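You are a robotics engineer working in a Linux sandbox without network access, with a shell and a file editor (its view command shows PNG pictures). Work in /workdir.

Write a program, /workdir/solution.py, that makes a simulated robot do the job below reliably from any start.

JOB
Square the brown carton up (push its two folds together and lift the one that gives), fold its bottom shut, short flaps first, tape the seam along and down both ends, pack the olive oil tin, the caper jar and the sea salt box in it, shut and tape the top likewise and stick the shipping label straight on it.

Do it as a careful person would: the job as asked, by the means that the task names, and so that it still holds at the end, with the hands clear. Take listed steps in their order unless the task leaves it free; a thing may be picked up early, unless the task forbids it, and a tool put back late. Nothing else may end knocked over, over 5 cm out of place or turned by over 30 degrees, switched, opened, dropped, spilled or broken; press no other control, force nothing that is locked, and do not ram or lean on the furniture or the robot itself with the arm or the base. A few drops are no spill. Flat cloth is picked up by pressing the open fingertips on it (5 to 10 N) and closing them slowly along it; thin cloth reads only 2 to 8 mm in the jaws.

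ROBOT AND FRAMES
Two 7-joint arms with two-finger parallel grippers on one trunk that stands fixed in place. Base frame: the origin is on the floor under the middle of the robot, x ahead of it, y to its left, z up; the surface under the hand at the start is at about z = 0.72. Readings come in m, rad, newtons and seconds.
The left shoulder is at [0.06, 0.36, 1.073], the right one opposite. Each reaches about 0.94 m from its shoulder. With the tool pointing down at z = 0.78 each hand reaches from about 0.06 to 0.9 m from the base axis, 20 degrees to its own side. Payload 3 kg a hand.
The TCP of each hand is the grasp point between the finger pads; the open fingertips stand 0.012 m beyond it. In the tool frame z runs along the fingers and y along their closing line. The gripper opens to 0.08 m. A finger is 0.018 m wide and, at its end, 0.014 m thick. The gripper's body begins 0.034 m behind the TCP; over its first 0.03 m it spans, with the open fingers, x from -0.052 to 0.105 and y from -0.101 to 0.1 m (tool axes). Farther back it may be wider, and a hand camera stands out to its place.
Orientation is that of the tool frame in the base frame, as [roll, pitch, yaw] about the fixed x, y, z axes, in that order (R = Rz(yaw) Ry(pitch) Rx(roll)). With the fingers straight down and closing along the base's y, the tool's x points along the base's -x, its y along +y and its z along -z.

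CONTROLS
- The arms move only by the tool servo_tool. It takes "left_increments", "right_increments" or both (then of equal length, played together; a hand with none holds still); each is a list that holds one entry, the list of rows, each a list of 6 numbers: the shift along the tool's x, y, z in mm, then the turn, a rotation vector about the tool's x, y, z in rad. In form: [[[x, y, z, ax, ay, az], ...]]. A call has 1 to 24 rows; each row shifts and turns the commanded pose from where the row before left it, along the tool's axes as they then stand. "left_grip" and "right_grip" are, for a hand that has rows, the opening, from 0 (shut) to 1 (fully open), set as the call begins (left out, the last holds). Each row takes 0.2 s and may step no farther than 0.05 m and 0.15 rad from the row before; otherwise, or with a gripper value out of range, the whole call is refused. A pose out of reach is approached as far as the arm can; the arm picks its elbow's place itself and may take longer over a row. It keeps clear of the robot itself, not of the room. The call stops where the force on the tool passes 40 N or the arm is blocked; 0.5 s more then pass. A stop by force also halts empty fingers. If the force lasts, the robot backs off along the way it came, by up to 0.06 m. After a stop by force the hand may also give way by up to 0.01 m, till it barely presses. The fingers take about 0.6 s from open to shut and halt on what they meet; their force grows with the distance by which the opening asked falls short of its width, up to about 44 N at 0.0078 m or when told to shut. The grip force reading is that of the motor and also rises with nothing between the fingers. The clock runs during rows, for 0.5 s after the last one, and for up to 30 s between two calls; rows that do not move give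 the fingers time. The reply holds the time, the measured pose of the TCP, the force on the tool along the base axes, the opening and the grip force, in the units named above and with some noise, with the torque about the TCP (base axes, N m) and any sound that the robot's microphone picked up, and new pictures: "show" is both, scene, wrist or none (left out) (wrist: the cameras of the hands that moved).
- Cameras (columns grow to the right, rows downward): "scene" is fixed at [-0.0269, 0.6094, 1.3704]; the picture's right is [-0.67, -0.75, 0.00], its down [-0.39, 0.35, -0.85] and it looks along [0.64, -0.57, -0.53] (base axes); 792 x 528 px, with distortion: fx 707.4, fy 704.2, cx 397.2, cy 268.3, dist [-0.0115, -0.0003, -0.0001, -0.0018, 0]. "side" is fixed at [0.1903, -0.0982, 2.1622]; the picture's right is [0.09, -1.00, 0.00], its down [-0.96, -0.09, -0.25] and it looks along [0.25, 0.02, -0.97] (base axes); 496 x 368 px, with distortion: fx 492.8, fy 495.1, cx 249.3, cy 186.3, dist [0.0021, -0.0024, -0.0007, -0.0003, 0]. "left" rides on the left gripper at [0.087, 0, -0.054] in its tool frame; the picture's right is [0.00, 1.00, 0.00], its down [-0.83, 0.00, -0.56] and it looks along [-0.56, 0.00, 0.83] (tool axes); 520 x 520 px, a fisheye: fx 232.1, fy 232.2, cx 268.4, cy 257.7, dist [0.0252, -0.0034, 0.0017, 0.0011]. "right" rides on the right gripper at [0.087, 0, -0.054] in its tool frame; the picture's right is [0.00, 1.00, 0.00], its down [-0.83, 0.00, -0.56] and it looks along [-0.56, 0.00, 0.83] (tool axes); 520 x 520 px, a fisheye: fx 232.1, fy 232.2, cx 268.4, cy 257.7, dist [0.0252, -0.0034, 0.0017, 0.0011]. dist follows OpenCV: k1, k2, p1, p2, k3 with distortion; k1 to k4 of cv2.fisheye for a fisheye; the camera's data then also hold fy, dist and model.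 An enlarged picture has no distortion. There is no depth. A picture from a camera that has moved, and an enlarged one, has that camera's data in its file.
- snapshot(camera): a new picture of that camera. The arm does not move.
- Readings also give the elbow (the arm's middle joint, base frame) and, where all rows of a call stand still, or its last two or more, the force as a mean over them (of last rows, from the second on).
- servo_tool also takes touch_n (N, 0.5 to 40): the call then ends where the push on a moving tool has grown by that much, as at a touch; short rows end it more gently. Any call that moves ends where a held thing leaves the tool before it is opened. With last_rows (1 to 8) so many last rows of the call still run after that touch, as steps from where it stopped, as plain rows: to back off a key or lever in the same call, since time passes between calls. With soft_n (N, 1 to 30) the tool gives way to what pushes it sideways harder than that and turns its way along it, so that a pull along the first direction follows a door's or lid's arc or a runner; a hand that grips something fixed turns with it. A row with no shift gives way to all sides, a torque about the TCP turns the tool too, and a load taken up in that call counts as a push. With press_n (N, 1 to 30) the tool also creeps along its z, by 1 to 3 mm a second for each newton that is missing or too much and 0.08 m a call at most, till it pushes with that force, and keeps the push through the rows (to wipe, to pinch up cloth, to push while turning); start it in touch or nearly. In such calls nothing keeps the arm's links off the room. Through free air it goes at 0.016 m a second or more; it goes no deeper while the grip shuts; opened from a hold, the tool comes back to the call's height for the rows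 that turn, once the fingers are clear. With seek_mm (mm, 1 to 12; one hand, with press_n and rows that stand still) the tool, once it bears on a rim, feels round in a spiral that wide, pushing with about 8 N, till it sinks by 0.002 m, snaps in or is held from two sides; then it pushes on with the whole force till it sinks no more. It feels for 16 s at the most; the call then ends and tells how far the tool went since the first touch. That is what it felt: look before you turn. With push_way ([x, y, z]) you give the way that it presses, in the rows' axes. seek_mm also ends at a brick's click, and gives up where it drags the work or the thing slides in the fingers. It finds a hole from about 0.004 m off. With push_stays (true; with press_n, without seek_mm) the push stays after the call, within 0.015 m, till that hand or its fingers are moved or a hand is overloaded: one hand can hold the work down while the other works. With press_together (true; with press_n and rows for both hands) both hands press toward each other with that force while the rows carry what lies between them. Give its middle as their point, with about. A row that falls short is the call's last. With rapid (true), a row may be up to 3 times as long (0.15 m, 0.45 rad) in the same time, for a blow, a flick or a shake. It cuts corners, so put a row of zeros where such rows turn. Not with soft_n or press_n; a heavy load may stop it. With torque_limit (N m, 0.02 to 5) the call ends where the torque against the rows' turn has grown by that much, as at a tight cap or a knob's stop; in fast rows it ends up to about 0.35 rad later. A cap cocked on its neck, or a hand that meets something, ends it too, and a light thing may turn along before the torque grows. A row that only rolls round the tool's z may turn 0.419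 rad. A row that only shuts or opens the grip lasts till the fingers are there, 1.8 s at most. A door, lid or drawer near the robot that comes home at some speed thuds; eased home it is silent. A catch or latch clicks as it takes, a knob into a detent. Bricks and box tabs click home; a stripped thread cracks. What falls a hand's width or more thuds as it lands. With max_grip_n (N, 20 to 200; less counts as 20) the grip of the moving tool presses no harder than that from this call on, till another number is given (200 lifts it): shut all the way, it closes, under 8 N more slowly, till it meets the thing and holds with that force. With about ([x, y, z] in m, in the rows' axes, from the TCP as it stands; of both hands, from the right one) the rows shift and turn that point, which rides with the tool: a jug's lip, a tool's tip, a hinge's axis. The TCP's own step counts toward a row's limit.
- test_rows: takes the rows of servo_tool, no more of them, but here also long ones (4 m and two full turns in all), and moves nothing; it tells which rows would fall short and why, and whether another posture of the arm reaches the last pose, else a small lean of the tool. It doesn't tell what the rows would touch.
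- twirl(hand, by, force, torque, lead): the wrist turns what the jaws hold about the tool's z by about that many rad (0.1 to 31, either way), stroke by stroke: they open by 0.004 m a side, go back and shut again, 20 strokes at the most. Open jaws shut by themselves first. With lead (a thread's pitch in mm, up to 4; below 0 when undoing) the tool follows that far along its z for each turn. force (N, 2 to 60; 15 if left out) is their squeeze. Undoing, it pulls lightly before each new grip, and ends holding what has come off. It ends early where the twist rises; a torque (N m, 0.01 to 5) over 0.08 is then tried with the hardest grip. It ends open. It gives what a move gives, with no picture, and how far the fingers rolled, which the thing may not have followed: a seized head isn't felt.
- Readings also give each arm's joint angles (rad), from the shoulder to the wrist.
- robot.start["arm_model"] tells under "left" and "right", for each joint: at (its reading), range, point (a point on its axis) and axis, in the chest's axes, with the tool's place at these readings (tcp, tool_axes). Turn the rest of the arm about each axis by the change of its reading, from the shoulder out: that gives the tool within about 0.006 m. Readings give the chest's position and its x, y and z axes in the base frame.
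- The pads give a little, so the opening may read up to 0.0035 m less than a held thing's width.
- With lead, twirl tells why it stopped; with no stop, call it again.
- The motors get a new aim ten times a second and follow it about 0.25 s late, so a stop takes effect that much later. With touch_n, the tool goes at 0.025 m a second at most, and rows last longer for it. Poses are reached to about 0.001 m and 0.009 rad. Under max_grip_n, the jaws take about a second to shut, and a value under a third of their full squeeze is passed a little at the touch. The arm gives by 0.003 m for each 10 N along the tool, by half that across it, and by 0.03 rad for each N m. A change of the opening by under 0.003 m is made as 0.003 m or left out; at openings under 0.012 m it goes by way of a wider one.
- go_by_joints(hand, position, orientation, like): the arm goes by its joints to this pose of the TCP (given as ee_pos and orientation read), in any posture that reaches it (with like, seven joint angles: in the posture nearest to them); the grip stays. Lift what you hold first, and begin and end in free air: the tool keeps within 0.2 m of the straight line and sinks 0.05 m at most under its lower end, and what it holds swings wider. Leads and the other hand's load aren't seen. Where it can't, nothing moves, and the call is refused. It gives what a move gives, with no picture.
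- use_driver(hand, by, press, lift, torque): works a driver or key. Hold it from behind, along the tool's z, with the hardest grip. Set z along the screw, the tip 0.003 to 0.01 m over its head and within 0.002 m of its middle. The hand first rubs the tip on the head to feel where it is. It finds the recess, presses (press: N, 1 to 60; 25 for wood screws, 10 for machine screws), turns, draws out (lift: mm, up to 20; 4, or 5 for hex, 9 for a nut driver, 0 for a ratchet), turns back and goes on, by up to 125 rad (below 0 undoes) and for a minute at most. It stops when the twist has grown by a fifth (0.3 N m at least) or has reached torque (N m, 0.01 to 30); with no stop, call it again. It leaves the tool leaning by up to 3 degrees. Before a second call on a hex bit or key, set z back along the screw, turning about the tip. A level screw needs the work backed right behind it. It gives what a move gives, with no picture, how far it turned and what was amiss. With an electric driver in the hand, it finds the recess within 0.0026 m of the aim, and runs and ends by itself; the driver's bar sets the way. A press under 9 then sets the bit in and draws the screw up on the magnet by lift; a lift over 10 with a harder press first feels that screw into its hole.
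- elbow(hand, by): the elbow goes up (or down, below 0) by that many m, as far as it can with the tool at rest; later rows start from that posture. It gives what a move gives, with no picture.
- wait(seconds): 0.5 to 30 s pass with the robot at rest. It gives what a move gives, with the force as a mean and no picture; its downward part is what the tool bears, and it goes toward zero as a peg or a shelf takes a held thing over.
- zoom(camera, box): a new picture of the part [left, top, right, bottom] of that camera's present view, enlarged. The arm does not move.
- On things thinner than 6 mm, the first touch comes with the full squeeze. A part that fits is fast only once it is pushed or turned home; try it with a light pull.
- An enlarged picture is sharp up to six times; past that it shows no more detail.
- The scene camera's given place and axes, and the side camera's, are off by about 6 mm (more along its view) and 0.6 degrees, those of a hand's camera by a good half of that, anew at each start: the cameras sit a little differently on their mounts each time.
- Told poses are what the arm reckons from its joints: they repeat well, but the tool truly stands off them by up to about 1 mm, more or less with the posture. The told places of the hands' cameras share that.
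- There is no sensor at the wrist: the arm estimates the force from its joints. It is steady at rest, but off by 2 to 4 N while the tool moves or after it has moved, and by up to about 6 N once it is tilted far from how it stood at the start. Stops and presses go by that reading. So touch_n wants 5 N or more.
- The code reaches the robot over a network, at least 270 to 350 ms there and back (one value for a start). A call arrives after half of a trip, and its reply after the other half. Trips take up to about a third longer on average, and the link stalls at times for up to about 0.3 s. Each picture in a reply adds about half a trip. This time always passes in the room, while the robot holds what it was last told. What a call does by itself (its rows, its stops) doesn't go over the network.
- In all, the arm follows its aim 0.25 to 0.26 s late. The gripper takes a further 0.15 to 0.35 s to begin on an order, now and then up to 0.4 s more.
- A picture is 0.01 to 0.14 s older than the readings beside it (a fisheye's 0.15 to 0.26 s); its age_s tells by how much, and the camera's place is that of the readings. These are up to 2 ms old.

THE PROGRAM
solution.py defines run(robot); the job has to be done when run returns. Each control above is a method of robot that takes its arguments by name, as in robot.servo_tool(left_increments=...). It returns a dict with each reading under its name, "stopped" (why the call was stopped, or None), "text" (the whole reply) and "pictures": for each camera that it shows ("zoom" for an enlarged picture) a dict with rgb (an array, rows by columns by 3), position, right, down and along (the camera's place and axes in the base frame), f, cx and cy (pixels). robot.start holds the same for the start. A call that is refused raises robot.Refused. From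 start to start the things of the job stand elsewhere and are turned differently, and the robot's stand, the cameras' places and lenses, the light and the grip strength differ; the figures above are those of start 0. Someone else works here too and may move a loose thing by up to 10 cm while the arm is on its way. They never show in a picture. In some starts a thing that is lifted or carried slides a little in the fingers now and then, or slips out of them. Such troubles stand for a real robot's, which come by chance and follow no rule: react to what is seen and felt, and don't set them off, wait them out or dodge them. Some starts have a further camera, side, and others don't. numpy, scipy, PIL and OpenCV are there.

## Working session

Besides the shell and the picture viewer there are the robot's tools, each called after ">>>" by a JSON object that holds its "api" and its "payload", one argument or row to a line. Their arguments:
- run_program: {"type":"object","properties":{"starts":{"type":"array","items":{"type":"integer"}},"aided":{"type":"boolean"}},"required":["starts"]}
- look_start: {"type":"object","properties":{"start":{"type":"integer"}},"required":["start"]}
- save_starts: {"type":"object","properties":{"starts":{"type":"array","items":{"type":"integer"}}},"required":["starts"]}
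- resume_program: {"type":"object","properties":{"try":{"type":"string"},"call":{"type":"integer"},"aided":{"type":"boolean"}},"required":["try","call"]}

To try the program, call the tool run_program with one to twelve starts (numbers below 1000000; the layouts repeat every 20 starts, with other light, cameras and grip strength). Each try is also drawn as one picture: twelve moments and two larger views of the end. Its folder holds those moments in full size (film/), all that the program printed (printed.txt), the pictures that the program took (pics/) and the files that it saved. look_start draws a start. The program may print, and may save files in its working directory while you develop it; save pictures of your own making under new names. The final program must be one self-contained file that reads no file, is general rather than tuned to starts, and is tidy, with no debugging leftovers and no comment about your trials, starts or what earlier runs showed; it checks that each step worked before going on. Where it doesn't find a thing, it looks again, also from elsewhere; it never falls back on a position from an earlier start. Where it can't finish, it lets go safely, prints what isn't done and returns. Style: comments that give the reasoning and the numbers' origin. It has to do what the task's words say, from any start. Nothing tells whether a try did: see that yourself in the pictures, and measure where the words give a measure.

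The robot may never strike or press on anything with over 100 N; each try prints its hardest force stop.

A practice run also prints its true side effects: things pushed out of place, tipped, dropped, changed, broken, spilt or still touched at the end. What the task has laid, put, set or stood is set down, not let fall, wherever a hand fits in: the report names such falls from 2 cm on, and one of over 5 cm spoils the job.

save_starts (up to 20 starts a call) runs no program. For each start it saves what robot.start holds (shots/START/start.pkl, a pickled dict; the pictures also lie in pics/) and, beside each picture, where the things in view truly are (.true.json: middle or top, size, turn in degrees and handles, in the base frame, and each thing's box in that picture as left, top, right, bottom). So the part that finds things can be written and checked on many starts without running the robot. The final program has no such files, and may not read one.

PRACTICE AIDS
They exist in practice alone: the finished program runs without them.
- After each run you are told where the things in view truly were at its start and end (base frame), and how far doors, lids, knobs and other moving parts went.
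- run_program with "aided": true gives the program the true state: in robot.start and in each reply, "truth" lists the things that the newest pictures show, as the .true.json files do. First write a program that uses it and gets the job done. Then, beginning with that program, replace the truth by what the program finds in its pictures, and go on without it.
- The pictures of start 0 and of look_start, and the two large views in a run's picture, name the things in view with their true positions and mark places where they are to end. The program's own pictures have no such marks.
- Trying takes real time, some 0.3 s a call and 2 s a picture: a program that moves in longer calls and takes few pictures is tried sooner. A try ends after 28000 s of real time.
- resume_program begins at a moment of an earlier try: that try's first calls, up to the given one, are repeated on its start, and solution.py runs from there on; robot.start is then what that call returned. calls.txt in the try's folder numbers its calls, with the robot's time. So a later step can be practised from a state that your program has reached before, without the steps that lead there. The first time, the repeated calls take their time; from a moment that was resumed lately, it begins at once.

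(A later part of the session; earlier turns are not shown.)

```bash
cd /workdir; cat dev/src/e_room.py
```

```text
# ---------------------------------------------------------------- room to work

def dots(blocks, spacing=0.015):
    """Points all over the surfaces of these blocks."""
    points = []
    for corner, *edges in blocks:
        ticks = [np.linspace(0, 1, int(np.linalg.norm(edge) / spacing) + 2) for edge in edges]
        grid = np.stack(np.meshgrid(*ticks), -1).reshape(-1, 3)
        points.append(corner + grid[(grid % 1 == 0).any(1)] @ edges)
    return np.vstack(points)


# In tool axes, from the robot's description and its pictures: the body, the
# plug opposite the camera, the camera, and the wrist behind them.
HAND = dots(np.vstack([cuboid((0, 0, -0.044), (0.05, 0.202, 0.02)), cuboid((0, 0, -0.08), (0.064, 0.202, 0.045)),
                       cuboid((-0.04, 0, -0.075), (0.024, 0.04, 0.05)), cuboid((0.0875, 0, -0.054), (0.035, 0.036, 0.036))]))
WRIST = dots(cuboid((0, 0, -0.19), (0.1, 0.1, 0.17)), 0.03)
FINGER = dots(np.vstack([cuboid((0, 0.007, 0), (0.018, 0.014, 0.024)), cuboid((0, 0.013, -0.025), (0.021, 0.026, 0.018))]))
GUN_BODY = np.vstack([cuboid((0, 0, 0), (0.13, 0.022, 0.032)), disc(GUN_ROLL, 0.055, 0.058),
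                      cuboid((0.2, -0.015, 0), (0.09, 0.04, 0.058), rot(Z, -30))])


def hand_dots(poses, opening=OPEN):
    finger = FINGER + Y * opening / 2
    local = np.vstack([HAND, WRIST, finger, finger * (1, -1, 1)])
    return np.vstack([position + local @ turn.T for position, turn in poses])


def thinned(*clouds):
    """One point for each cube of 8 mm, and only those lower than the leaflet's top, the highest thing there."""
    points = np.vstack(clouds)
    points = points[points[:, 2] < TABLE + 0.28]
    return points[np.unique(np.round(points / 0.008), axis=0, return_index=True)[1]]


def prism(place, x, y, top, corners=4):
    """An upright solid as the rows (normal, offset) of its faces; x and y are half its sides."""
    faces = [(*Z, top)]
    for k in range(corners):
        normal = rot(Z, place.yaw + 360 * k / corners) @ X
        faces.append((*normal, normal @ place.origin + (y if k % 2 else x)))
    return np.array(faces)


def good_solid(name, place):
    length, width, height = GOODS[name]
    if name == TIN:                             # its spout stands out by 12 mm at +x
        return prism(place.shifted(0.006, 0), length / 2 + 0.006, width / 2, TABLE + height)
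    return prism(place, length / 2, width / 2, TABLE + height, 8 if name == JAR else 4)


def gap(points, solid):
    return float((points @ solid[:, :3].T - solid[:, 3]).max(1).min()) if len(points) else 1.0


def nearness(room):
    """Coming within 20 mm of a thing costs more the nearer it is, and 4 mm is too near."""
    return (max(0.02 - room, 0) / 0.008) ** 2 + 100 * (room < 0.004)


# What it costs to set a good aside: the larger, the harder it is to find room for it.
PRICES = {JAR: 3, SALT: 5, TIN: 7}

# What to do, the goods that are in its way, the points that it passes through, and its cost.
Plan = collections.namedtuple('Plan', 'choice blocking points cost')


class Room:
    """Where the things on the table stand, and how near a set of points comes to them."""

    def __init__(self, front, left, right):
        self.front, self.left, self.right = front, left, right
        self.goods, self.gun, self.label, self.leaflet = {}, None, None, None
        self.stuck = set()                      # goods for which there is no other place

    def on_table(self, x, y, margin=0.0):
        return self.front + margin < x < self.front + 0.7 - margin and self.right + margin < y < self.left - margin

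    def solids(self):
        slope = vec(-0.8, 0, 0.6)               # the leaflet leans back by 37 degrees
        foot, left, right = self.leaflet or (self.front + 0.4, self.left - 0.25, self.right)
        return {
            'leaflet': np.array([(*slope, slope @ vec(foot, 0, TABLE)), (*Y, left), (*-Y, -right), (*Z, TABLE + 0.265)]),
            # The feeder, with the label that juts out of it.
            'feeder': prism(self.label.shifted(0.0275, 0), 0.0595, 0.06, LABEL_Z),
            'label': np.vstack([prism(self.label, LABEL_L / 2, LABEL_W / 2, LABEL_Z), (*-Z, 0.003 - LABEL_Z)]),
            'roll': prism(self.gun.shifted(*GUN_ROLL[:2]), 0.055, 0.055, TABLE + 0.058, 8),
            'handle': prism(self.gun, 0.065, 0.012, TABLE + 0.046),
            'nose': prism(self.gun.shifted(0.2, -0.015, -30), 0.045, 0.02, TABLE + 0.058),
            # On the next table low lids lie from 0.055 m beyond the edge on, and tall pots from 0.125 m.
            'lids': np.array([(*-Y, -self.left - 0.055), (*Z, TABLE + 0.026)]),
            'pots': np.array([(*-Y, -self.left - 0.125), (*Z, TABLE + 0.1)]),
            **{name: good_solid(name, place) for name, place in self.goods.items()}}

    @staticmethod
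    def gaps(points, solids):
        low = points[points[:, 2] < TABLE + 0.13]
        return {name: gap(points if name == 'leaflet' else low, solid) for name, solid in solids.items()}

    def choose(self, options, skip=(), extra=None, dearer=1.0, later=None):
        """The best of (cost, choice, points) options, where points is a function; returns a Plan.

        Goods may be in the way at a price, since they can be set aside. later
        tells what a choice will cost in later steps.
        """
        solids = {name: solid for name, solid in {**self.solids(), **(extra or {})}.items() if name not in skip}
        prices = {name: price * dearer for name, price in PRICES.items() if name not in self.stuck}
        best = Plan(None, [], None, 50.0)
        for cost, choice, points in sorted(options, key=lambda option: option[0]):
            if cost >= best.cost:
                break
            points, blocking = points(), []
            for name, room in self.gaps(points, solids).items():
                price = prices.get(name, math.inf) + max(0.004 - room, 0) / 0.01
                if price < nearness(room):
                    blocking.append(name)
                cost += min(price, nearness(room))
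            if cost < best.cost and later:
                cost += later(choice)
            if cost < best.cost:
                best = Plan(choice, blocking, points, cost)
        return best


def around(place, reach, step=0.01):
    ticks = np.arange(-reach, reach + 1e-6, step)
    return [(place.origin[0] + x, place.origin[1] + y) for x in ticks for y in ticks]


def between(a, b, count):
    return [Place(*(a.numbers + (b.numbers - a.numbers) * k), a.origin[2]) for k in np.linspace(0, 1, count)]


def sweep(cloud, *places):
    return lambda: np.vstack([place.level(0).spread(cloud) for place in places])


def carton_dots(rim, lower, skew=0, long=0):
    return dots(standing_carton(rim, lower)(vec(0, 0, 0, skew, 0, long, 0, long)), 0.02)


def taping_way(box):
    """The gun's frames where it reaches farthest out."""
    r = ROLLER_R
    return [gun_at(box, *spot) for spot in ((END + r + 0.012, -0.04, -25), (END + 0.03, 0.02, -25), (END, r, -25),
                                            (-END - r, -0.052, 54), (-END - 0.03, -0.052, 40))]


class Clouds:
    """All that the carton, the hands and the gun pass through in each step, about a place at the origin."""

    def __init__(self):
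        here = Place(0, 0, 0)
        upended, upright = here.level(RIM_UPENDED), here.level(RIM_UPRIGHT)
        self.flat = thinned(dots(lying_carton(vec(0, 0, 0, 2)), 0.02))
        self.squaring = thinned(
            self.flat, dots(lying_carton(vec(0, -SQUARE_DRIFT, 0, 60)), 0.02),
            hand_dots([pose for rise, slack in ((2, 0.021), (14, 0), (25, 0), (40, 0), (56, 0), (60, 0.02))
                       for pose in squaring(here, rise, slack)], 0.05),
            hand_dots([level_pinch(here, vec(x, -SQUARE_DRIFT - 0.07, TABLE + 0.125), 0) for x in (-0.1, -0.15)], 0.04))
        self.upended = thinned(carton_dots(RIM_UPENDED, 0))
        self.skewed = thinned(self.upended, carton_dots(RIM_UPENDED, 0, skew=32),
                              hand_dots([short_push(upended, s, bend) for s in (1, -1) for bend in (0, 150)]))
        gun = dots(GUN_BODY, 0.02)
        taping = [np.vstack([origin + gun @ axes.T for origin, axes in taping_way(box)]
                            + [hand_dots([hold_side(box, -0.008), long_press(box, 1, 90), long_press(box, -1, 90)])])
                  for box in (upended, upright)]
        self.bottom = thinned(self.upended, taping[0])
        self.top = thinned(taping[1], *(carton_dots(RIM_UPRIGHT, 90, long=bend) for bend in (-90, -115, -140)),
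                           hand_dots([splaying(upright, s, -140) for s in (1, -1)], 0.06))
        clamps = [clamping(upended, s, room) for s in (1, -1) for room in (0, 0.03)]
        middle = upended.level(RIM_UPENDED - HEIGHT / 2)
        self.clamping = thinned(self.upended, hand_dots(clamps, 0.05))
        self.on_end = thinned(dots(carton_on_end(np.zeros(7)), 0.02), hand_dots(
            [carried(pose, middle.origin, quarter_turn(middle, here.level(TABLE + END)))[-1] for pose in clamps], 0.05))
        self.nudging = thinned(dots(cuboid((0, 0, TABLE + 0.053), (2 * END, 0.148, 0.106)), 0.02),
                               hand_dots([nudging(upright, s, room) for s in (1, -1) for room in (0, 0.02)]))


def taping_places(room):
    """(cost, place) where the right arm can roll the gun over the carton and down both ends.

    By the arm's model that takes 0.42 to 0.5 m from its shoulder: nearer, the
    gun's handle meets the arm, farther, the arm is stretched. The seam has to
    point somewhat left of the line from the shoulder, the more so the nearer.
    """
    for distance, bearing in itertools.product(np.arange(0.42, 0.501, 0.01), np.arange(4, 42, 1.5)):
        x, y, _ = SHOULDER[RIGHT] + rot(Z, bearing) @ X * distance
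        overhang = room.front + 0.1 - x         # the roller presses 0.085 m before the middle
        if overhang < 0.01:
            cost = ((distance - 0.455) / 0.025) ** 2 + ((bearing - 21) / 14) ** 2 + (max(overhang + 0.02, 0) / 0.02) ** 2
            yield cost, Place(x, y, 25 + 0.7 * bearing - 130 * (distance - 0.44))


def plan_squaring(room, clouds, flat):
    """Where to slide the flat carton so that both hands fit at its folds."""
    def passing(place):
        # At the start it may lie nearer to a thing than is otherwise allowed.
        return np.vstack([sweep(clouds.squaring, place)(), sweep(clouds.flat * (0.97, 0.97, 1), *between(flat, place, 4)[1:])()])

    options = []
    for (x, y), turn in itertools.product(around(flat, 0.15, 0.015), (0, -12, 12, -24, 24, -36, 36)):
        place = Place(x, y, flat.yaw + turn)
        under = [place.at(-HEIGHT / 2, side) for side in (HALF_L, -HALF_L - 2 * HALF_W)]
        if all(room.on_table(*point[:2]) for point in under) and x > 0.39 and abs(place.yaw) < 36:
            way = place.apart(flat) + abs(turn) * 0.004
            cost = (way > 0.001) * 0.6 + way / 0.08 + (max(0.44 - x, 0) / 0.04) ** 2 + (place.yaw / 30) ** 2
            options.append((cost, place, lambda place=place: passing(place)))
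    return room.choose(options)


def plan_sliding(room, flat, goal):
    """Where on the flat carton, and turned how, the two hands clear the things beside it."""
    def passing(aside, swings):
        return hand_dots([sliding(place, s, aside, swing) for place in between(flat, goal, 4) for s, swing in zip((1, -1), swings)])
    swings = (0, 45, -45, 90, -90)
    return room.choose([(abs(aside) * 20 + (abs(left) + abs(right)) / 200, (aside, left, right),
                         lambda aside=aside, left=left, right=right: passing(aside, (left, right)))
                        for aside in (0, 0.025, -0.025) for left in swings for right in swings])


def plan_bottom(room, clouds):
    """Where to tape the bottom; from there the carton is also turned on the spot to yaw 0."""
    def turning(place):
        return np.vstack([sweep(clouds.bottom, place)(),
                          sweep(clouds.upended, *between(place, Place(*place.origin[:2], 0), 4)[1:])()])
    return room.choose([(cost, place, lambda place=place: turning(place)) for cost, place in taping_places(room)])


def plan_short_flaps(room, clouds, station):
    """Near the station, with the seam across the robot so that each hand has one end."""
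    def shifting(place):
        return np.vstack([sweep(clouds.skewed, place)(), sweep(clouds.upended, *between(place, station, 5)[1:-1])()])
    places = [Place(x, y, yaw) for x, y in around(station, 0.08, 0.02) for yaw in (70, 80, 90) if x > room.front + 0.1]
    return room.choose([((place.apart(station) / 0.06) ** 2 + abs(place.yaw - 80) / 30, place,
                         lambda place=place: shifting(place)) for place in places])


def plan_clamping(room, clouds, station):
    """The smooth fingers can turn the carton and push it across its seam, but not along it."""
    places = [Place(*station.origin[:2], yaw).shifted(0, aside)
              for yaw in (0, -10, 10) for aside in np.arange(-0.1, 0.121, 0.01)]
    return room.choose([(place.apart(station) / 0.08 + abs(place.yaw) / 15, place, sweep(clouds.clamping, place))
                        for place in places])


def plan_on_end(room, clouds, near):
    places = [Place(x, y, yaw) for x, y in around(near, 0.12, 0.015) for yaw in (-10, 0) if x > max(room.front + 0.06, 0.42)]
    return room.choose([((place.apart(near) / 0.1) ** 2 + (max(0.5 - place.origin[0], 0) / 0.08) ** 2 + abs(place.yaw + 10) / 40,
                         place, sweep(clouds.on_end, place)) for place in places])


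def plan_top(room, clouds):
    """Where to pack the carton and tape its top; its splayed flaps should leave room to take the goods."""
    return room.choose([(cost, place, sweep(clouds.top, place)) for cost, place in taping_places(room)],
                       later=lambda box: sum(min(PRICES[name], crowding(room, name, place, box))
                                             for name, place in room.goods.items()))


def plan_labelling(room, clouds, box):
    """Where to push the shut carton so that the hand gets past it to the label."""
    fetching = hand_dots(sum(label_way(room.label), []), 0.04)
    options = []
    for yaw, aside in itertools.product(box.yaw + vec(0, -15, 15, -30, -45), np.arange(-0.2, 0.201, 0.01)):
        place = Place(*box.origin[:2], yaw, RIM_UPRIGHT).shifted(0, aside)
        room_left = gap(fetching, prism(place, END, HALF_W + BOARD, RIM_UPRIGHT + BOARD))
        if room_left > 0.012 and room.on_table(*place.origin[:2], 0.08):
            way = abs(aside) + abs(yaw - box.yaw) * 0.003
            if way < 0.001:
                return Plan(box, [], None, 0)
            turned = Place(*box.origin[:2], yaw)
            options.append((way / 0.08 + max(0.03 - room_left, 0) / 0.01, place,
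                            sweep(clouds.nudging, *between(box, turned, 3), *between(turned, place, 4)[1:])))
    return room.choose(options)


# How each good is taken and laid in. The hand's body is wider than the carton, so
# the fingertips stop 0.06 m over its floor. The tin is therefore held at one end,
# picked with a lean and laid in without, so that its far end touches down first.
# The jar stands at the near end, where the hand has to lean away from the short
# flap, and the salt box lies on the tin.
Packing = collections.namedtuple('Packing', 'behind depth pick_lean put_lean x z force')
PACKING = {TIN: Packing(0.048, 0.015, -14, 0, -0.008, TABLE + 0.062, 30),
           JAR: Packing(0, 0.015, 16, 16, -0.072, TABLE + 0.069, 25),
           SALT: Packing(0.012, 0.017, 0, 0, -0.002, TABLE + 0.072, 20)}


def good_grip(name, place, turn, lean, roll, packing):
    """The hand at a good, its camera turned so far from the good's x; at the middle unless it is for packing.

    A roll lifts one end of the hand's body over a neighbour; the good tips with the jaws as they shut.
    """
    behind = PACKING[name].behind if packing else 0
    return top_grip(place.shifted(0, 0, turn).shifted(-behind, 0), TABLE + GOODS[name][2] - PACKING[name].depth, lean, roll)


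def reaching(pose):
    """The cost and the points of the left hand's coming down to this pose."""
    if not (within_reach(LEFT, pose) and within_reach(LEFT, raised(pose, 0.1))):
        return None
    return abs(yaw_of(LEFT, pose[1]) + 110) / 150, lambda: hand_dots([pose, raised(pose, 0.03), raised(pose, 0.06)], 0.074)


def grips(name, place, packing):
    """Options for taking a good; their choice is (turn, lean, roll)."""
    for grip in itertools.product(range(0, 360, 15 if name == JAR else 180),
                                  [PACKING[name].pick_lean] if packing else (0, 15, -15, 28, -28),
                                  (0, 8, -8, 15, -15) if name == SALT else (0,)):
        way = reaching(good_grip(name, place, *grip, packing))
        if way:
            yield way[0] + abs(grip[1]) / 30 + abs(grip[2]) / 8, grip, way[1]


def plan_pick(room, name, carton, packing):
    """How to take a good; carton is the solid to keep off."""
    return room.choose(grips(name, room.goods[name], packing), skip=(name,), extra={'carton': carton},
                       dearer=2 if packing else math.inf)


def open_carton(box):
    """With its long flaps splayed."""
    return prism(box, END, HALF_W + BOARD + FLAP, RIM_UPRIGHT + 0.025)


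def crowding(room, name, place, box):
    """What it costs to pack a good from that place into the carton there, the other goods left out."""
    return room.choose(grips(name, place, True), skip=GOODS, extra={'carton': open_carton(box)}).cost


def plan_parking(room, name, grip, carton, needed, wanted, box):
    """Where to set a good down: off the needed points, if possible off the wanted ones, and handy for packing at box."""
    start = room.goods[name]
    body = dots(cuboid((0, 0, TABLE + 0.03), (*vec(*GOODS[name][:2]) + 0.02, 0.06)))
    needed, wanted = (points[points[:, 2] < TABLE + 0.09] for points in (needed, wanted))
    options = []
    for x, y, turn in itertools.product(np.arange(room.front + 0.03, 0.8, 0.015), np.arange(room.left - 0.03, -0.2, -0.015),
                                        range(-90, 91, 45 if name == JAR else 22)):
        place = Place(x, y, start.yaw + turn)
        solid, put = good_solid(name, place), reaching(good_grip(name, place, *grip[:2], 0, False))
        cost = put and place.apart(start) / 0.25 + put[0] + nearness(gap(needed, solid) - 0.004)
        if put and cost < 50:
            options.append((cost + min(nearness(gap(wanted, solid)), 3), place,
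                            lambda place=place, put=put: np.vstack([put[1](), sweep(body, place)()])))
    return room.choose(options, skip=(name,), extra={'carton': carton}, dearer=math.inf,
                       later=lambda place: crowding(room, name, place, box))
```

```bash
cd /workdir; sed -n 1,370p dev/src/f_job.py
```

```text
# ---------------------------------------------------------------- the job

# The ways that the carton stands, in their order: its model, the height of its Place, how far the
# numbers of its shape (rise, or skew and bends) may be from what is expected, and the shapes that it rests in.
Posture = collections.namedtuple('Posture', 'model z spread shapes')
SHUT = (0, 90, 90, 90, 90)
POSTURES = {'lying': Posture(lying_carton, TABLE, (8,), ((2,), (22,), (40,), (59,))),
            'upended': Posture(standing_carton(RIM_UPENDED, 0), RIM_UPENDED, (6, 15, 10, 15, 10),
                               ((31, 0, 0, 0, 0), (0, 82, 0, 82, 0), (0, 88, 45, 88, 45), SHUT)),
            'on end': Posture(carton_on_end, TABLE + END, (4, 4, 4, 4), ((0, 0, 0, 0),)),
            'upright': Posture(standing_carton(RIM_UPRIGHT, 90), RIM_UPRIGHT, (2, 15, 10, 15, 10),
                               ((0, 0, 0, 0, 0), (0, 0, -77, 0, -77), (0, 55, 0, 55, 0), (0, 60, 25, 60, 25), SHUT))}
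TRIES = 4


class Job:
    def __init__(self, robot):
        self.arms, self.clouds, self.eyes = Arms(robot), Clouds(), {}
        self.room = self.posture = self.box = self.shape = None
        self.station = self.packing_place = self.wanted = None
        self.put_back = None                    # while something is held: how to be rid of it safely

    # ------------------------------------------------------------ troubles

    def do(self, name, step):
        """Do a step; after a trouble, let go, look where things are now and do it again from there."""
        postures = list(POSTURES)[list(POSTURES).index(self.posture):][:2] if self.posture else []
        for attempt in range(TRIES):
            try:
                if attempt and postures:
                    self.find_carton(postures)
                return step()
            except Trouble as trouble:
                print(f'{name}: {trouble}')
                self.let_go()
        raise Trouble(f'{name} failed {TRIES} times')

    def let_go(self):
        arms = self.arms
        put_back, self.put_back = self.put_back, None
        try:
            if put_back:
                put_back()
        except Trouble:
            self.set_down(*(hand for hand in HANDS if arms.reading[hand + '_finger_force'] > 10))
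        for hand in HANDS:
            with contextlib.suppress(Trouble):
                if arms.aim[hand][0][2] < CLEAR - 0.1:
                    arms.move(**{hand: backed(arms.aim[hand], 0.05)}, step=0.01)
            with contextlib.suppress(Trouble):
                arms.rise(hand)

    def set_down(self, *hands):
        """Lower what these hands hold till it bears on something, and open them."""
        arms = self.arms
        with contextlib.suppress(Trouble):
            if hands:
                drop = TABLE + 0.02 - min(arms.aim[hand][0][2] for hand in hands)
                arms.move(**{hand: raised(arms.aim[hand], drop) for hand in hands}, step=0.005, touch_n=7)
        for hand in hands:
            arms.grip(hand, min(OPEN, arms.opening(hand) + 0.025))

    # ------------------------------------------------------------ looking

    def view(self, hand):
        picture = self.arms.call('snapshot', camera=hand)['pictures'][hand]
        if hand not in self.eyes:
            self.eyes[hand] = Eye(picture['rgb'])
        return View(picture, self.eyes[hand])

    def views_round(self, point, hands=HANDS):
        """Pictures of a point from the left and from the right."""
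        self.arms.rise(*hands)
        for hand in hands:
            self.arms.ease(hand, vantage(point, 35 + 90 * SIDE[hand]))
        return [self.view(hand) for hand in hands]

    def seek(self, what, find, hand, near):
        """find(views) from over the place where a thing was, and failing that from higher up and other sides."""
        bearing = math.degrees(math.atan2(*(SHOULDER[hand] - near)[1::-1]))
        for turn, out, up in ((0, 0.06, 0.24), (0, 0.12, 0.4), (60, 0.1, 0.36), (-60, 0.1, 0.36)):
            pose = vantage(vec(*near[:2], TABLE), bearing + turn, out, up, lean=0)
            while not within_reach(hand, pose) and out < 0.4:
                out += 0.02
                pose = vantage(vec(*near[:2], TABLE), bearing + turn, out, up, lean=0)
            with contextlib.suppress(Trouble):
                self.arms.ease(hand, pose)
            view = self.view(hand)
            place = find([view])
            if place:
                return place, view
        raise Trouble(f'the {what} is nowhere to be seen')

    def expect(self, posture, place, shape):
        self.posture, self.box, self.shape = posture, place.level(POSTURES[posture].z), vec(*shape)

    def carton_blocks(self):
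        return POSTURES[self.posture].model(vec(*self.box.numbers, *self.shape))

    def carton_solid(self):
        corners = self.box.local(dots(self.carton_blocks(), 1))
        low, high = corners.min(0), corners.max(0)
        return prism(self.box.shifted(*(low + high)[:2] / 2), *(high - low)[:2] / 2, self.box.origin[2] + high[2])

    def locate(self, posture, guess, views):
        # Shut flaps show no edges of their own, and those of the tape would mislead them.
        spread = np.where(guess[3:] > 89, 0.01, posture.spread)
        return fit(posture.model, guess, (0.02, 0.02, 5, *spread), views, 'card', reaches=(16, 12, 8, 5, 3, 2, 2))

    def see_carton(self, hands=HANDS, views=None):
        """Measure the carton, which has to be about as expected; returns the views."""
        corners = dots(self.carton_blocks(), 1)
        views = views or self.views_round(vec(*corners.mean(0)[:2], np.clip(corners[:, 2].max(), TABLE + 0.05, RIM_UPENDED)), hands)
        numbers, agree = self.locate(POSTURES[self.posture], vec(*self.box.numbers, *self.shape), views)
        if agree < 0.45:
            raise Trouble('the carton is not as expected')
        self.expect(self.posture, Place(*numbers[:3]), numbers[3:])
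        return views

    def find_carton(self, postures):
        """Search for the carton in these postures: round where it was, then round the middle of the table."""
        room = self.room
        for near in (self.box, Place(room.front + 0.2, (room.left + room.right) / 2, self.box.yaw)):
            views = self.views_round(vec(*near.origin[:2], RIM_UPENDED))
            found = [(*self.locate(POSTURES[name], likeliest(POSTURES[name].model, shape, near, views), views), name)
                     for name in postures for shape in POSTURES[name].shapes]
            numbers, agree, name = max(found, key=lambda result: result[1])
            if agree > 0.45:
                self.expect(name, Place(*numbers[:3]), numbers[3:])
                self.see_carton()
                return
        raise Trouble('the carton is nowhere to be seen')

    def hover(self, grip, **poses):
        """Go to poses over the carton and look once more: someone may have moved it meanwhile."""
        self.arms.go(grip=grip, rest=1, **poses)
        expected = vec(*self.box.numbers, *self.shape)
        numbers, agree = fit(POSTURES[self.posture].model, expected, (0.01, 0.01, 3, *np.ones_like(self.shape)),
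                             [self.view(hand) for hand in poses], 'card', reaches=(12, 6, 3, 2))
        print('  hover', fm((numbers - expected)[:2] * 1000, 1), '%.1f a%.2f' % (numbers[2] - expected[2], agree))
        if agree < 0.25 or Place(*numbers[:3]).apart(self.box) > 0.008:
            raise Trouble('the carton has been moved')

    def survey(self):
        arms = self.arms
        arms.go(left=(vec(0.55, 0.1, 1.2), down(0)), right=(vec(0.55, -0.4, 1.2), down(0)), grip=OPEN, rest=1)
        wide = [self.view(hand) for hand in HANDS]
        self.room = room = Room(*find_table(wide))
        middle = vec(room.front + 0.2, (room.left + room.right) / 2, TABLE)
        flat = (find_flat_carton(wide[:1], room.on_table) or find_flat_carton(wide[1:], room.on_table)
                or self.seek('carton', lambda views: find_flat_carton(views, room.on_table), RIGHT, middle)[0])
        # Seen with the hands turned in several ways, the carton tells how the cameras sit on them.
        near = self.views_round(flat.at(0, -HALF_W, 0.05))
        for eye in self.eyes.values():
            eye.mount[:] = 0
        numbers, agree = fit(lying_carton, vec(*flat.numbers, 2), (0.02, 0.02, 5, 0.1), wide + near, 'card', calibrate=True)
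        if agree < 0.6:
            raise Trouble('the pictures of the carton do not agree')
        self.expect('lying', Place(*numbers[:3]), numbers[3:])

        def found(what, find, hand, aside):
            place = find(wide[hand == RIGHT:][:1]) or find(wide + near)
            if not place:
                arms.park(LEFT if hand == RIGHT else RIGHT)
                place = self.seek(what, find, hand, middle + vec(0.08, aside, 0))[0]
            return place
        room.gun = found('tape gun', lambda views: find_gun(views, room.on_table), RIGHT, -0.28)
        room.label = found('label', lambda views: find_label(views, room.on_table), LEFT, 0.15)
        for name in GOODS:
            room.goods[name] = found(name, lambda views: find_good(name, views, room.on_table), LEFT, 0.28)
        room.leaflet = find_leaflet(wide[1], room) or find_leaflet(wide[0], room)
        bottom, top = plan_bottom(room, self.clouds), plan_top(room, self.clouds)
        if bottom.choice is None or top.choice is None:
            raise Trouble('there is no room to tape the carton')
        self.station, self.packing_place = bottom.choice, top.choice
        plans = bottom, top, plan_short_flaps(room, self.clouds, self.station), plan_clamping(room, self.clouds, self.station)
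        self.wanted = np.vstack([plan.points for plan in plans if plan.choice])

    # ------------------------------------------------------------ the goods

    def cleared(self, planner, *arguments):
        """The planner's choice, with the goods that are in its way set aside."""
        self.room.stuck = set()
        while True:
            plan = planner(self.room, *arguments)
            if plan.choice is None:
                raise Trouble(f'there is no room ({planner.__name__})')
            stuck = next((name for name in plan.blocking if not self.set_aside(name, plan.points)), None)
            if not stuck:
                return plan.choice
            self.room.stuck.add(stuck)

    def see_good(self, name):
        self.arms.park(RIGHT)
        self.room.goods[name], view = self.seek(name, lambda views: find_good(name, views, self.room.on_table),
                                                LEFT, self.room.goods[name].origin)
        return view

    def take(self, name, view, grip, packing):
        """Grip the good that was just found in this view, and lift it off the table."""
        arms, goods = self.arms, self.room.goods
        pose = good_grip(name, goods[name], *grip, packing)
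        arms.go(left=[raised(pose, 0.2), raised(pose, 0.09)], grip=0.074, rest=1)
        place = refit(good_model(name, GOODS[name]), goods[name], GOOD_TINTS[name], view, self.view(LEFT))
        if not place:
            raise Trouble(f'the {name} has been moved')
        goods[name] = place
        pose = good_grip(name, place, *grip, packing)
        arms.move(left=raised(pose, 0.05), step=0.02)
        arms.move(left=pose, step=0.01)
        self.put_back = lambda: self.put(name, good_grip(name, place, *grip[:2], 0, packing), 1.0)
        arms.grip(LEFT, 0, max_grip_n=PACKING[name].force)
        arms.move(left=raised(pose, 0.03), step=0.01)
        self.check_held(name)

    def check_held(self, name):
        if abs(self.arms.opening(LEFT) - GOODS[name][1]) > 0.006:
            self.put_back = None
            self.arms.grip(LEFT, 0.074, max_grip_n=200)
            raise Trouble(f'the {name} is not between the fingers')

    def put(self, name, pose, height):
        """Carry a good over at that height and set it down; if it has slid in the fingers, it touches early."""
        arms = self.arms
        arms.move(left=raised(arms.aim[LEFT], height - arms.aim[LEFT][0][2]), step=0.03)
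        self.check_held(name)
        arms.go(left=raised(pose, height - pose[0][2]), step=0.03, turn=0.1)
        self.check_held(name)
        arms.move(left=raised(pose, 0.05), step=0.015)
        arms.move(left=pose, step=CREEP, touch_n=10)
        pose, self.put_back = arms.aim[LEFT], None
        arms.grip(LEFT, GOODS[name][1] + 0.007, max_grip_n=200)
        arms.move(left=raised(pose, 0.04), step=0.01)
        arms.rise(LEFT)

    def set_aside(self, name, needed):
        """Move a good off the needed points; False if it can't be taken or has nowhere to go."""
        room = self.room
        view = self.see_good(name)
        grip = plan_pick(room, name, self.carton_solid(), False).choice
        spot = grip and plan_parking(room, name, grip, self.carton_solid(), needed, self.wanted, self.packing_place).choice
        if spot:
            self.take(name, view, grip, False)
            self.put(name, raised(good_grip(name, spot, *grip[:2], 0, False), 0.001), TABLE + 0.2)
            room.goods[name] = spot
        return bool(spot)

    def pack(self, name):
        room, packing = self.room, PACKING[name]
        if name in room.goods:
            view = self.see_good(name)
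            plan = plan_pick(room, name, open_carton(self.box), True)
            if plan.choice is None or plan.blocking:
                if plan.choice is None:
                    self.set_aside(name, dots(self.carton_blocks()))
                self.cleared(plan_pick, name, open_carton(self.box), True)
                view = self.see_good(name)
                plan = plan_pick(room, name, open_carton(self.box), True)
            if plan.choice is None or plan.blocking:
                raise Trouble(f'the hand does not fit at the {name}')
            self.take(name, view, plan.choice, True)
            # A tin that goes in spout first is longer by the spout on that side.
            x = packing.x - 0.012 * (name == TIN and plan.choice[0] == 0)
            self.put(name, top_grip(self.box.shifted(x, 0), packing.z, packing.put_lean), 1.0)
        was = room.goods.pop(name, None)
        if not lies_in(name, self.box, self.see_carton()):
            room.goods[name] = was or self.box
            raise Trouble(f'the {name} is not in the carton')

    # ------------------------------------------------------------ squaring and turning

    def slide_flat(self):
        """Slide the flat carton, under both hands, to where they fit at its folds."""
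        arms = self.arms
        for _ in range(5):
            goal = self.cleared(plan_squaring, self.clouds, self.box)
            flat = self.box
            if goal.apart(flat) < 0.001 and abs(goal.yaw - flat.yaw) < 1:
                return
            aside, *swings = self.cleared(plan_sliding, flat, goal)

            def hands(s, at):
                return sliding(at[0], s, aside, swings[s < 0], at[1])
            self.hover(OPEN, left=hands(1, (flat, 0.1)), right=hands(-1, (flat, 0.1)))
            arms.both(hands, [(flat, 0.02)], step=0.02)
            arms.both(hands, [(flat, 0)], step=CREEP, rest=1)
            arms.both(hands, [(place, 0) for place in between(flat, goal, 5)[1:]], step=0.01, turn=0.05, rest=1)
            arms.both(hands, [(goal, 0.02)], step=0.01)
            self.box = goal
            self.see_carton()
        raise Trouble('the flat carton does not slide')

    def square(self):
        arms = self.arms
        if self.shape[0] < 6:
            self.slide_flat()
        start = self.shape[0]
        if start >= 45:
            return
        flat = self.box.shifted(0, drift(start))

        def hands(s, at):
            return squaring(flat, *at)[s < 0]
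        self.hover(0.05, left=raised(hands(1, (start, 0.021)), 0.1), right=raised(hands(-1, (start, 0.021)), 0.1))
        arms.both(lambda s, z: raised(hands(s, (start, 0.021)), z), [0.03], step=0.02)
        arms.both(hands, [(start, 0.021)], step=0.005)
        arms.both(hands, [(start, 0)], step=0.002, rest=2)
        # The creases spring back by half, so the walls go to 121 degrees to rest at about 60.
        rises = [rise for rise in (*range(3, 10), *range(10, 71, 2), *range(73, 122, 3)) if rise > start]
        arms.both(hands, [(rise, 0) for rise in (*rises, *range(118, 69, -3), 67, 64, 62, 60)])
        arms.move(left=moved(arms.aim[LEFT], flat.y * 0.02 + Z * 0.01),
                  right=moved(arms.aim[RIGHT], -flat.y * 0.03 - Z * 0.005), step=CREEP)
        arms.move(left=moved(arms.aim[LEFT], flat.y * 0.02 + Z * 0.15), right=moved(arms.aim[RIGHT], -flat.y * 0.03 + Z * 0.08))
        self.expect('lying', flat.shifted(0, -SQUARE_DRIFT), [59])
        self.see_carton()
        if self.shape[0] < 45:
            raise Trouble('the carton did not rise')

    def pinch_flap(self):
        self.put_back = lambda: self.set_down(LEFT)
        self.arms.grip(LEFT, 0)
        self.check_flap()

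    def check_flap(self):
        if not 0.0015 < self.arms.opening(LEFT) < 0.008:
            self.put_back = None
            self.arms.grip(LEFT, 0.03)
            raise Trouble('the flap is not between the fingers')

    def tip_over(self, middle, point, end):
        """Pinch the level flap at point and swing the carton under the hand, from middle to end."""
        arms = self.arms
        arms.park(RIGHT)
        arms.ease(LEFT, (vec(*point[:2], CLEAR) + vec(-0.03, 0.05, 0), down(-90)))
        way = quarter_turn(middle, end)
        for swing in (-20, -35, -8, -50):
            pinch = level_pinch(middle, point, swing)
            before = moved(pinch, -middle.x * 0.045)
            approach = [(before[0] + Z * 0.15 - middle.x * 0.02, rot(middle.y, 40) @ pinch[1]), before]
            if arms.can(LEFT, [*approach, pinch, *carried(pinch, middle.origin, way)]):
                break
        else:
            raise Trouble('the arm cannot turn the carton from where it is')
        self.hover(0.04, left=approach)
        arms.move(left=pinch, step=SLOW)
        self.pinch_flap()
        poses = carried(pinch, middle.origin, way)
        for part in (poses[:2], poses[2:]):
            arms.move(left=part, step=0.018, turn=0.1)
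            self.check_flap()
        arms.move(left=raised(arms.aim[LEFT], -0.011), step=0.003, rest=1)
        self.put_back = None
        arms.grip(LEFT, 0.03)
        arms.move(left=raised(arms.aim[LEFT], 0.05), step=0.02)

    def upend(self):
        if self.posture != 'lying':
            return
        self.square()
        goal = self.cleared(plan_short_flaps, self.clouds, self.station)
        flat, rise = self.box, math.radians(self.shape[0])
        lean = vec(0, -math.cos(rise), math.sin(rise)) * HALF_W
        middle = flat.shifted(0, lean[1]).level(TABLE + BOARD + lean[2])
        point = flat.at(*(2 * lean + vec(0.021 - HEIGHT / 2 - FLAP, 0.017, 1.5 * BOARD)))
        self.tip_over(middle, point, goal.shifted(0, 0, -90).level(RIM_UPENDED - HEIGHT / 2))
        self.expect('upended', goal, [90 - self.shape[0], 0, 0, 0, 0])
        self.see_carton()

    def nudge(self, goal):
```

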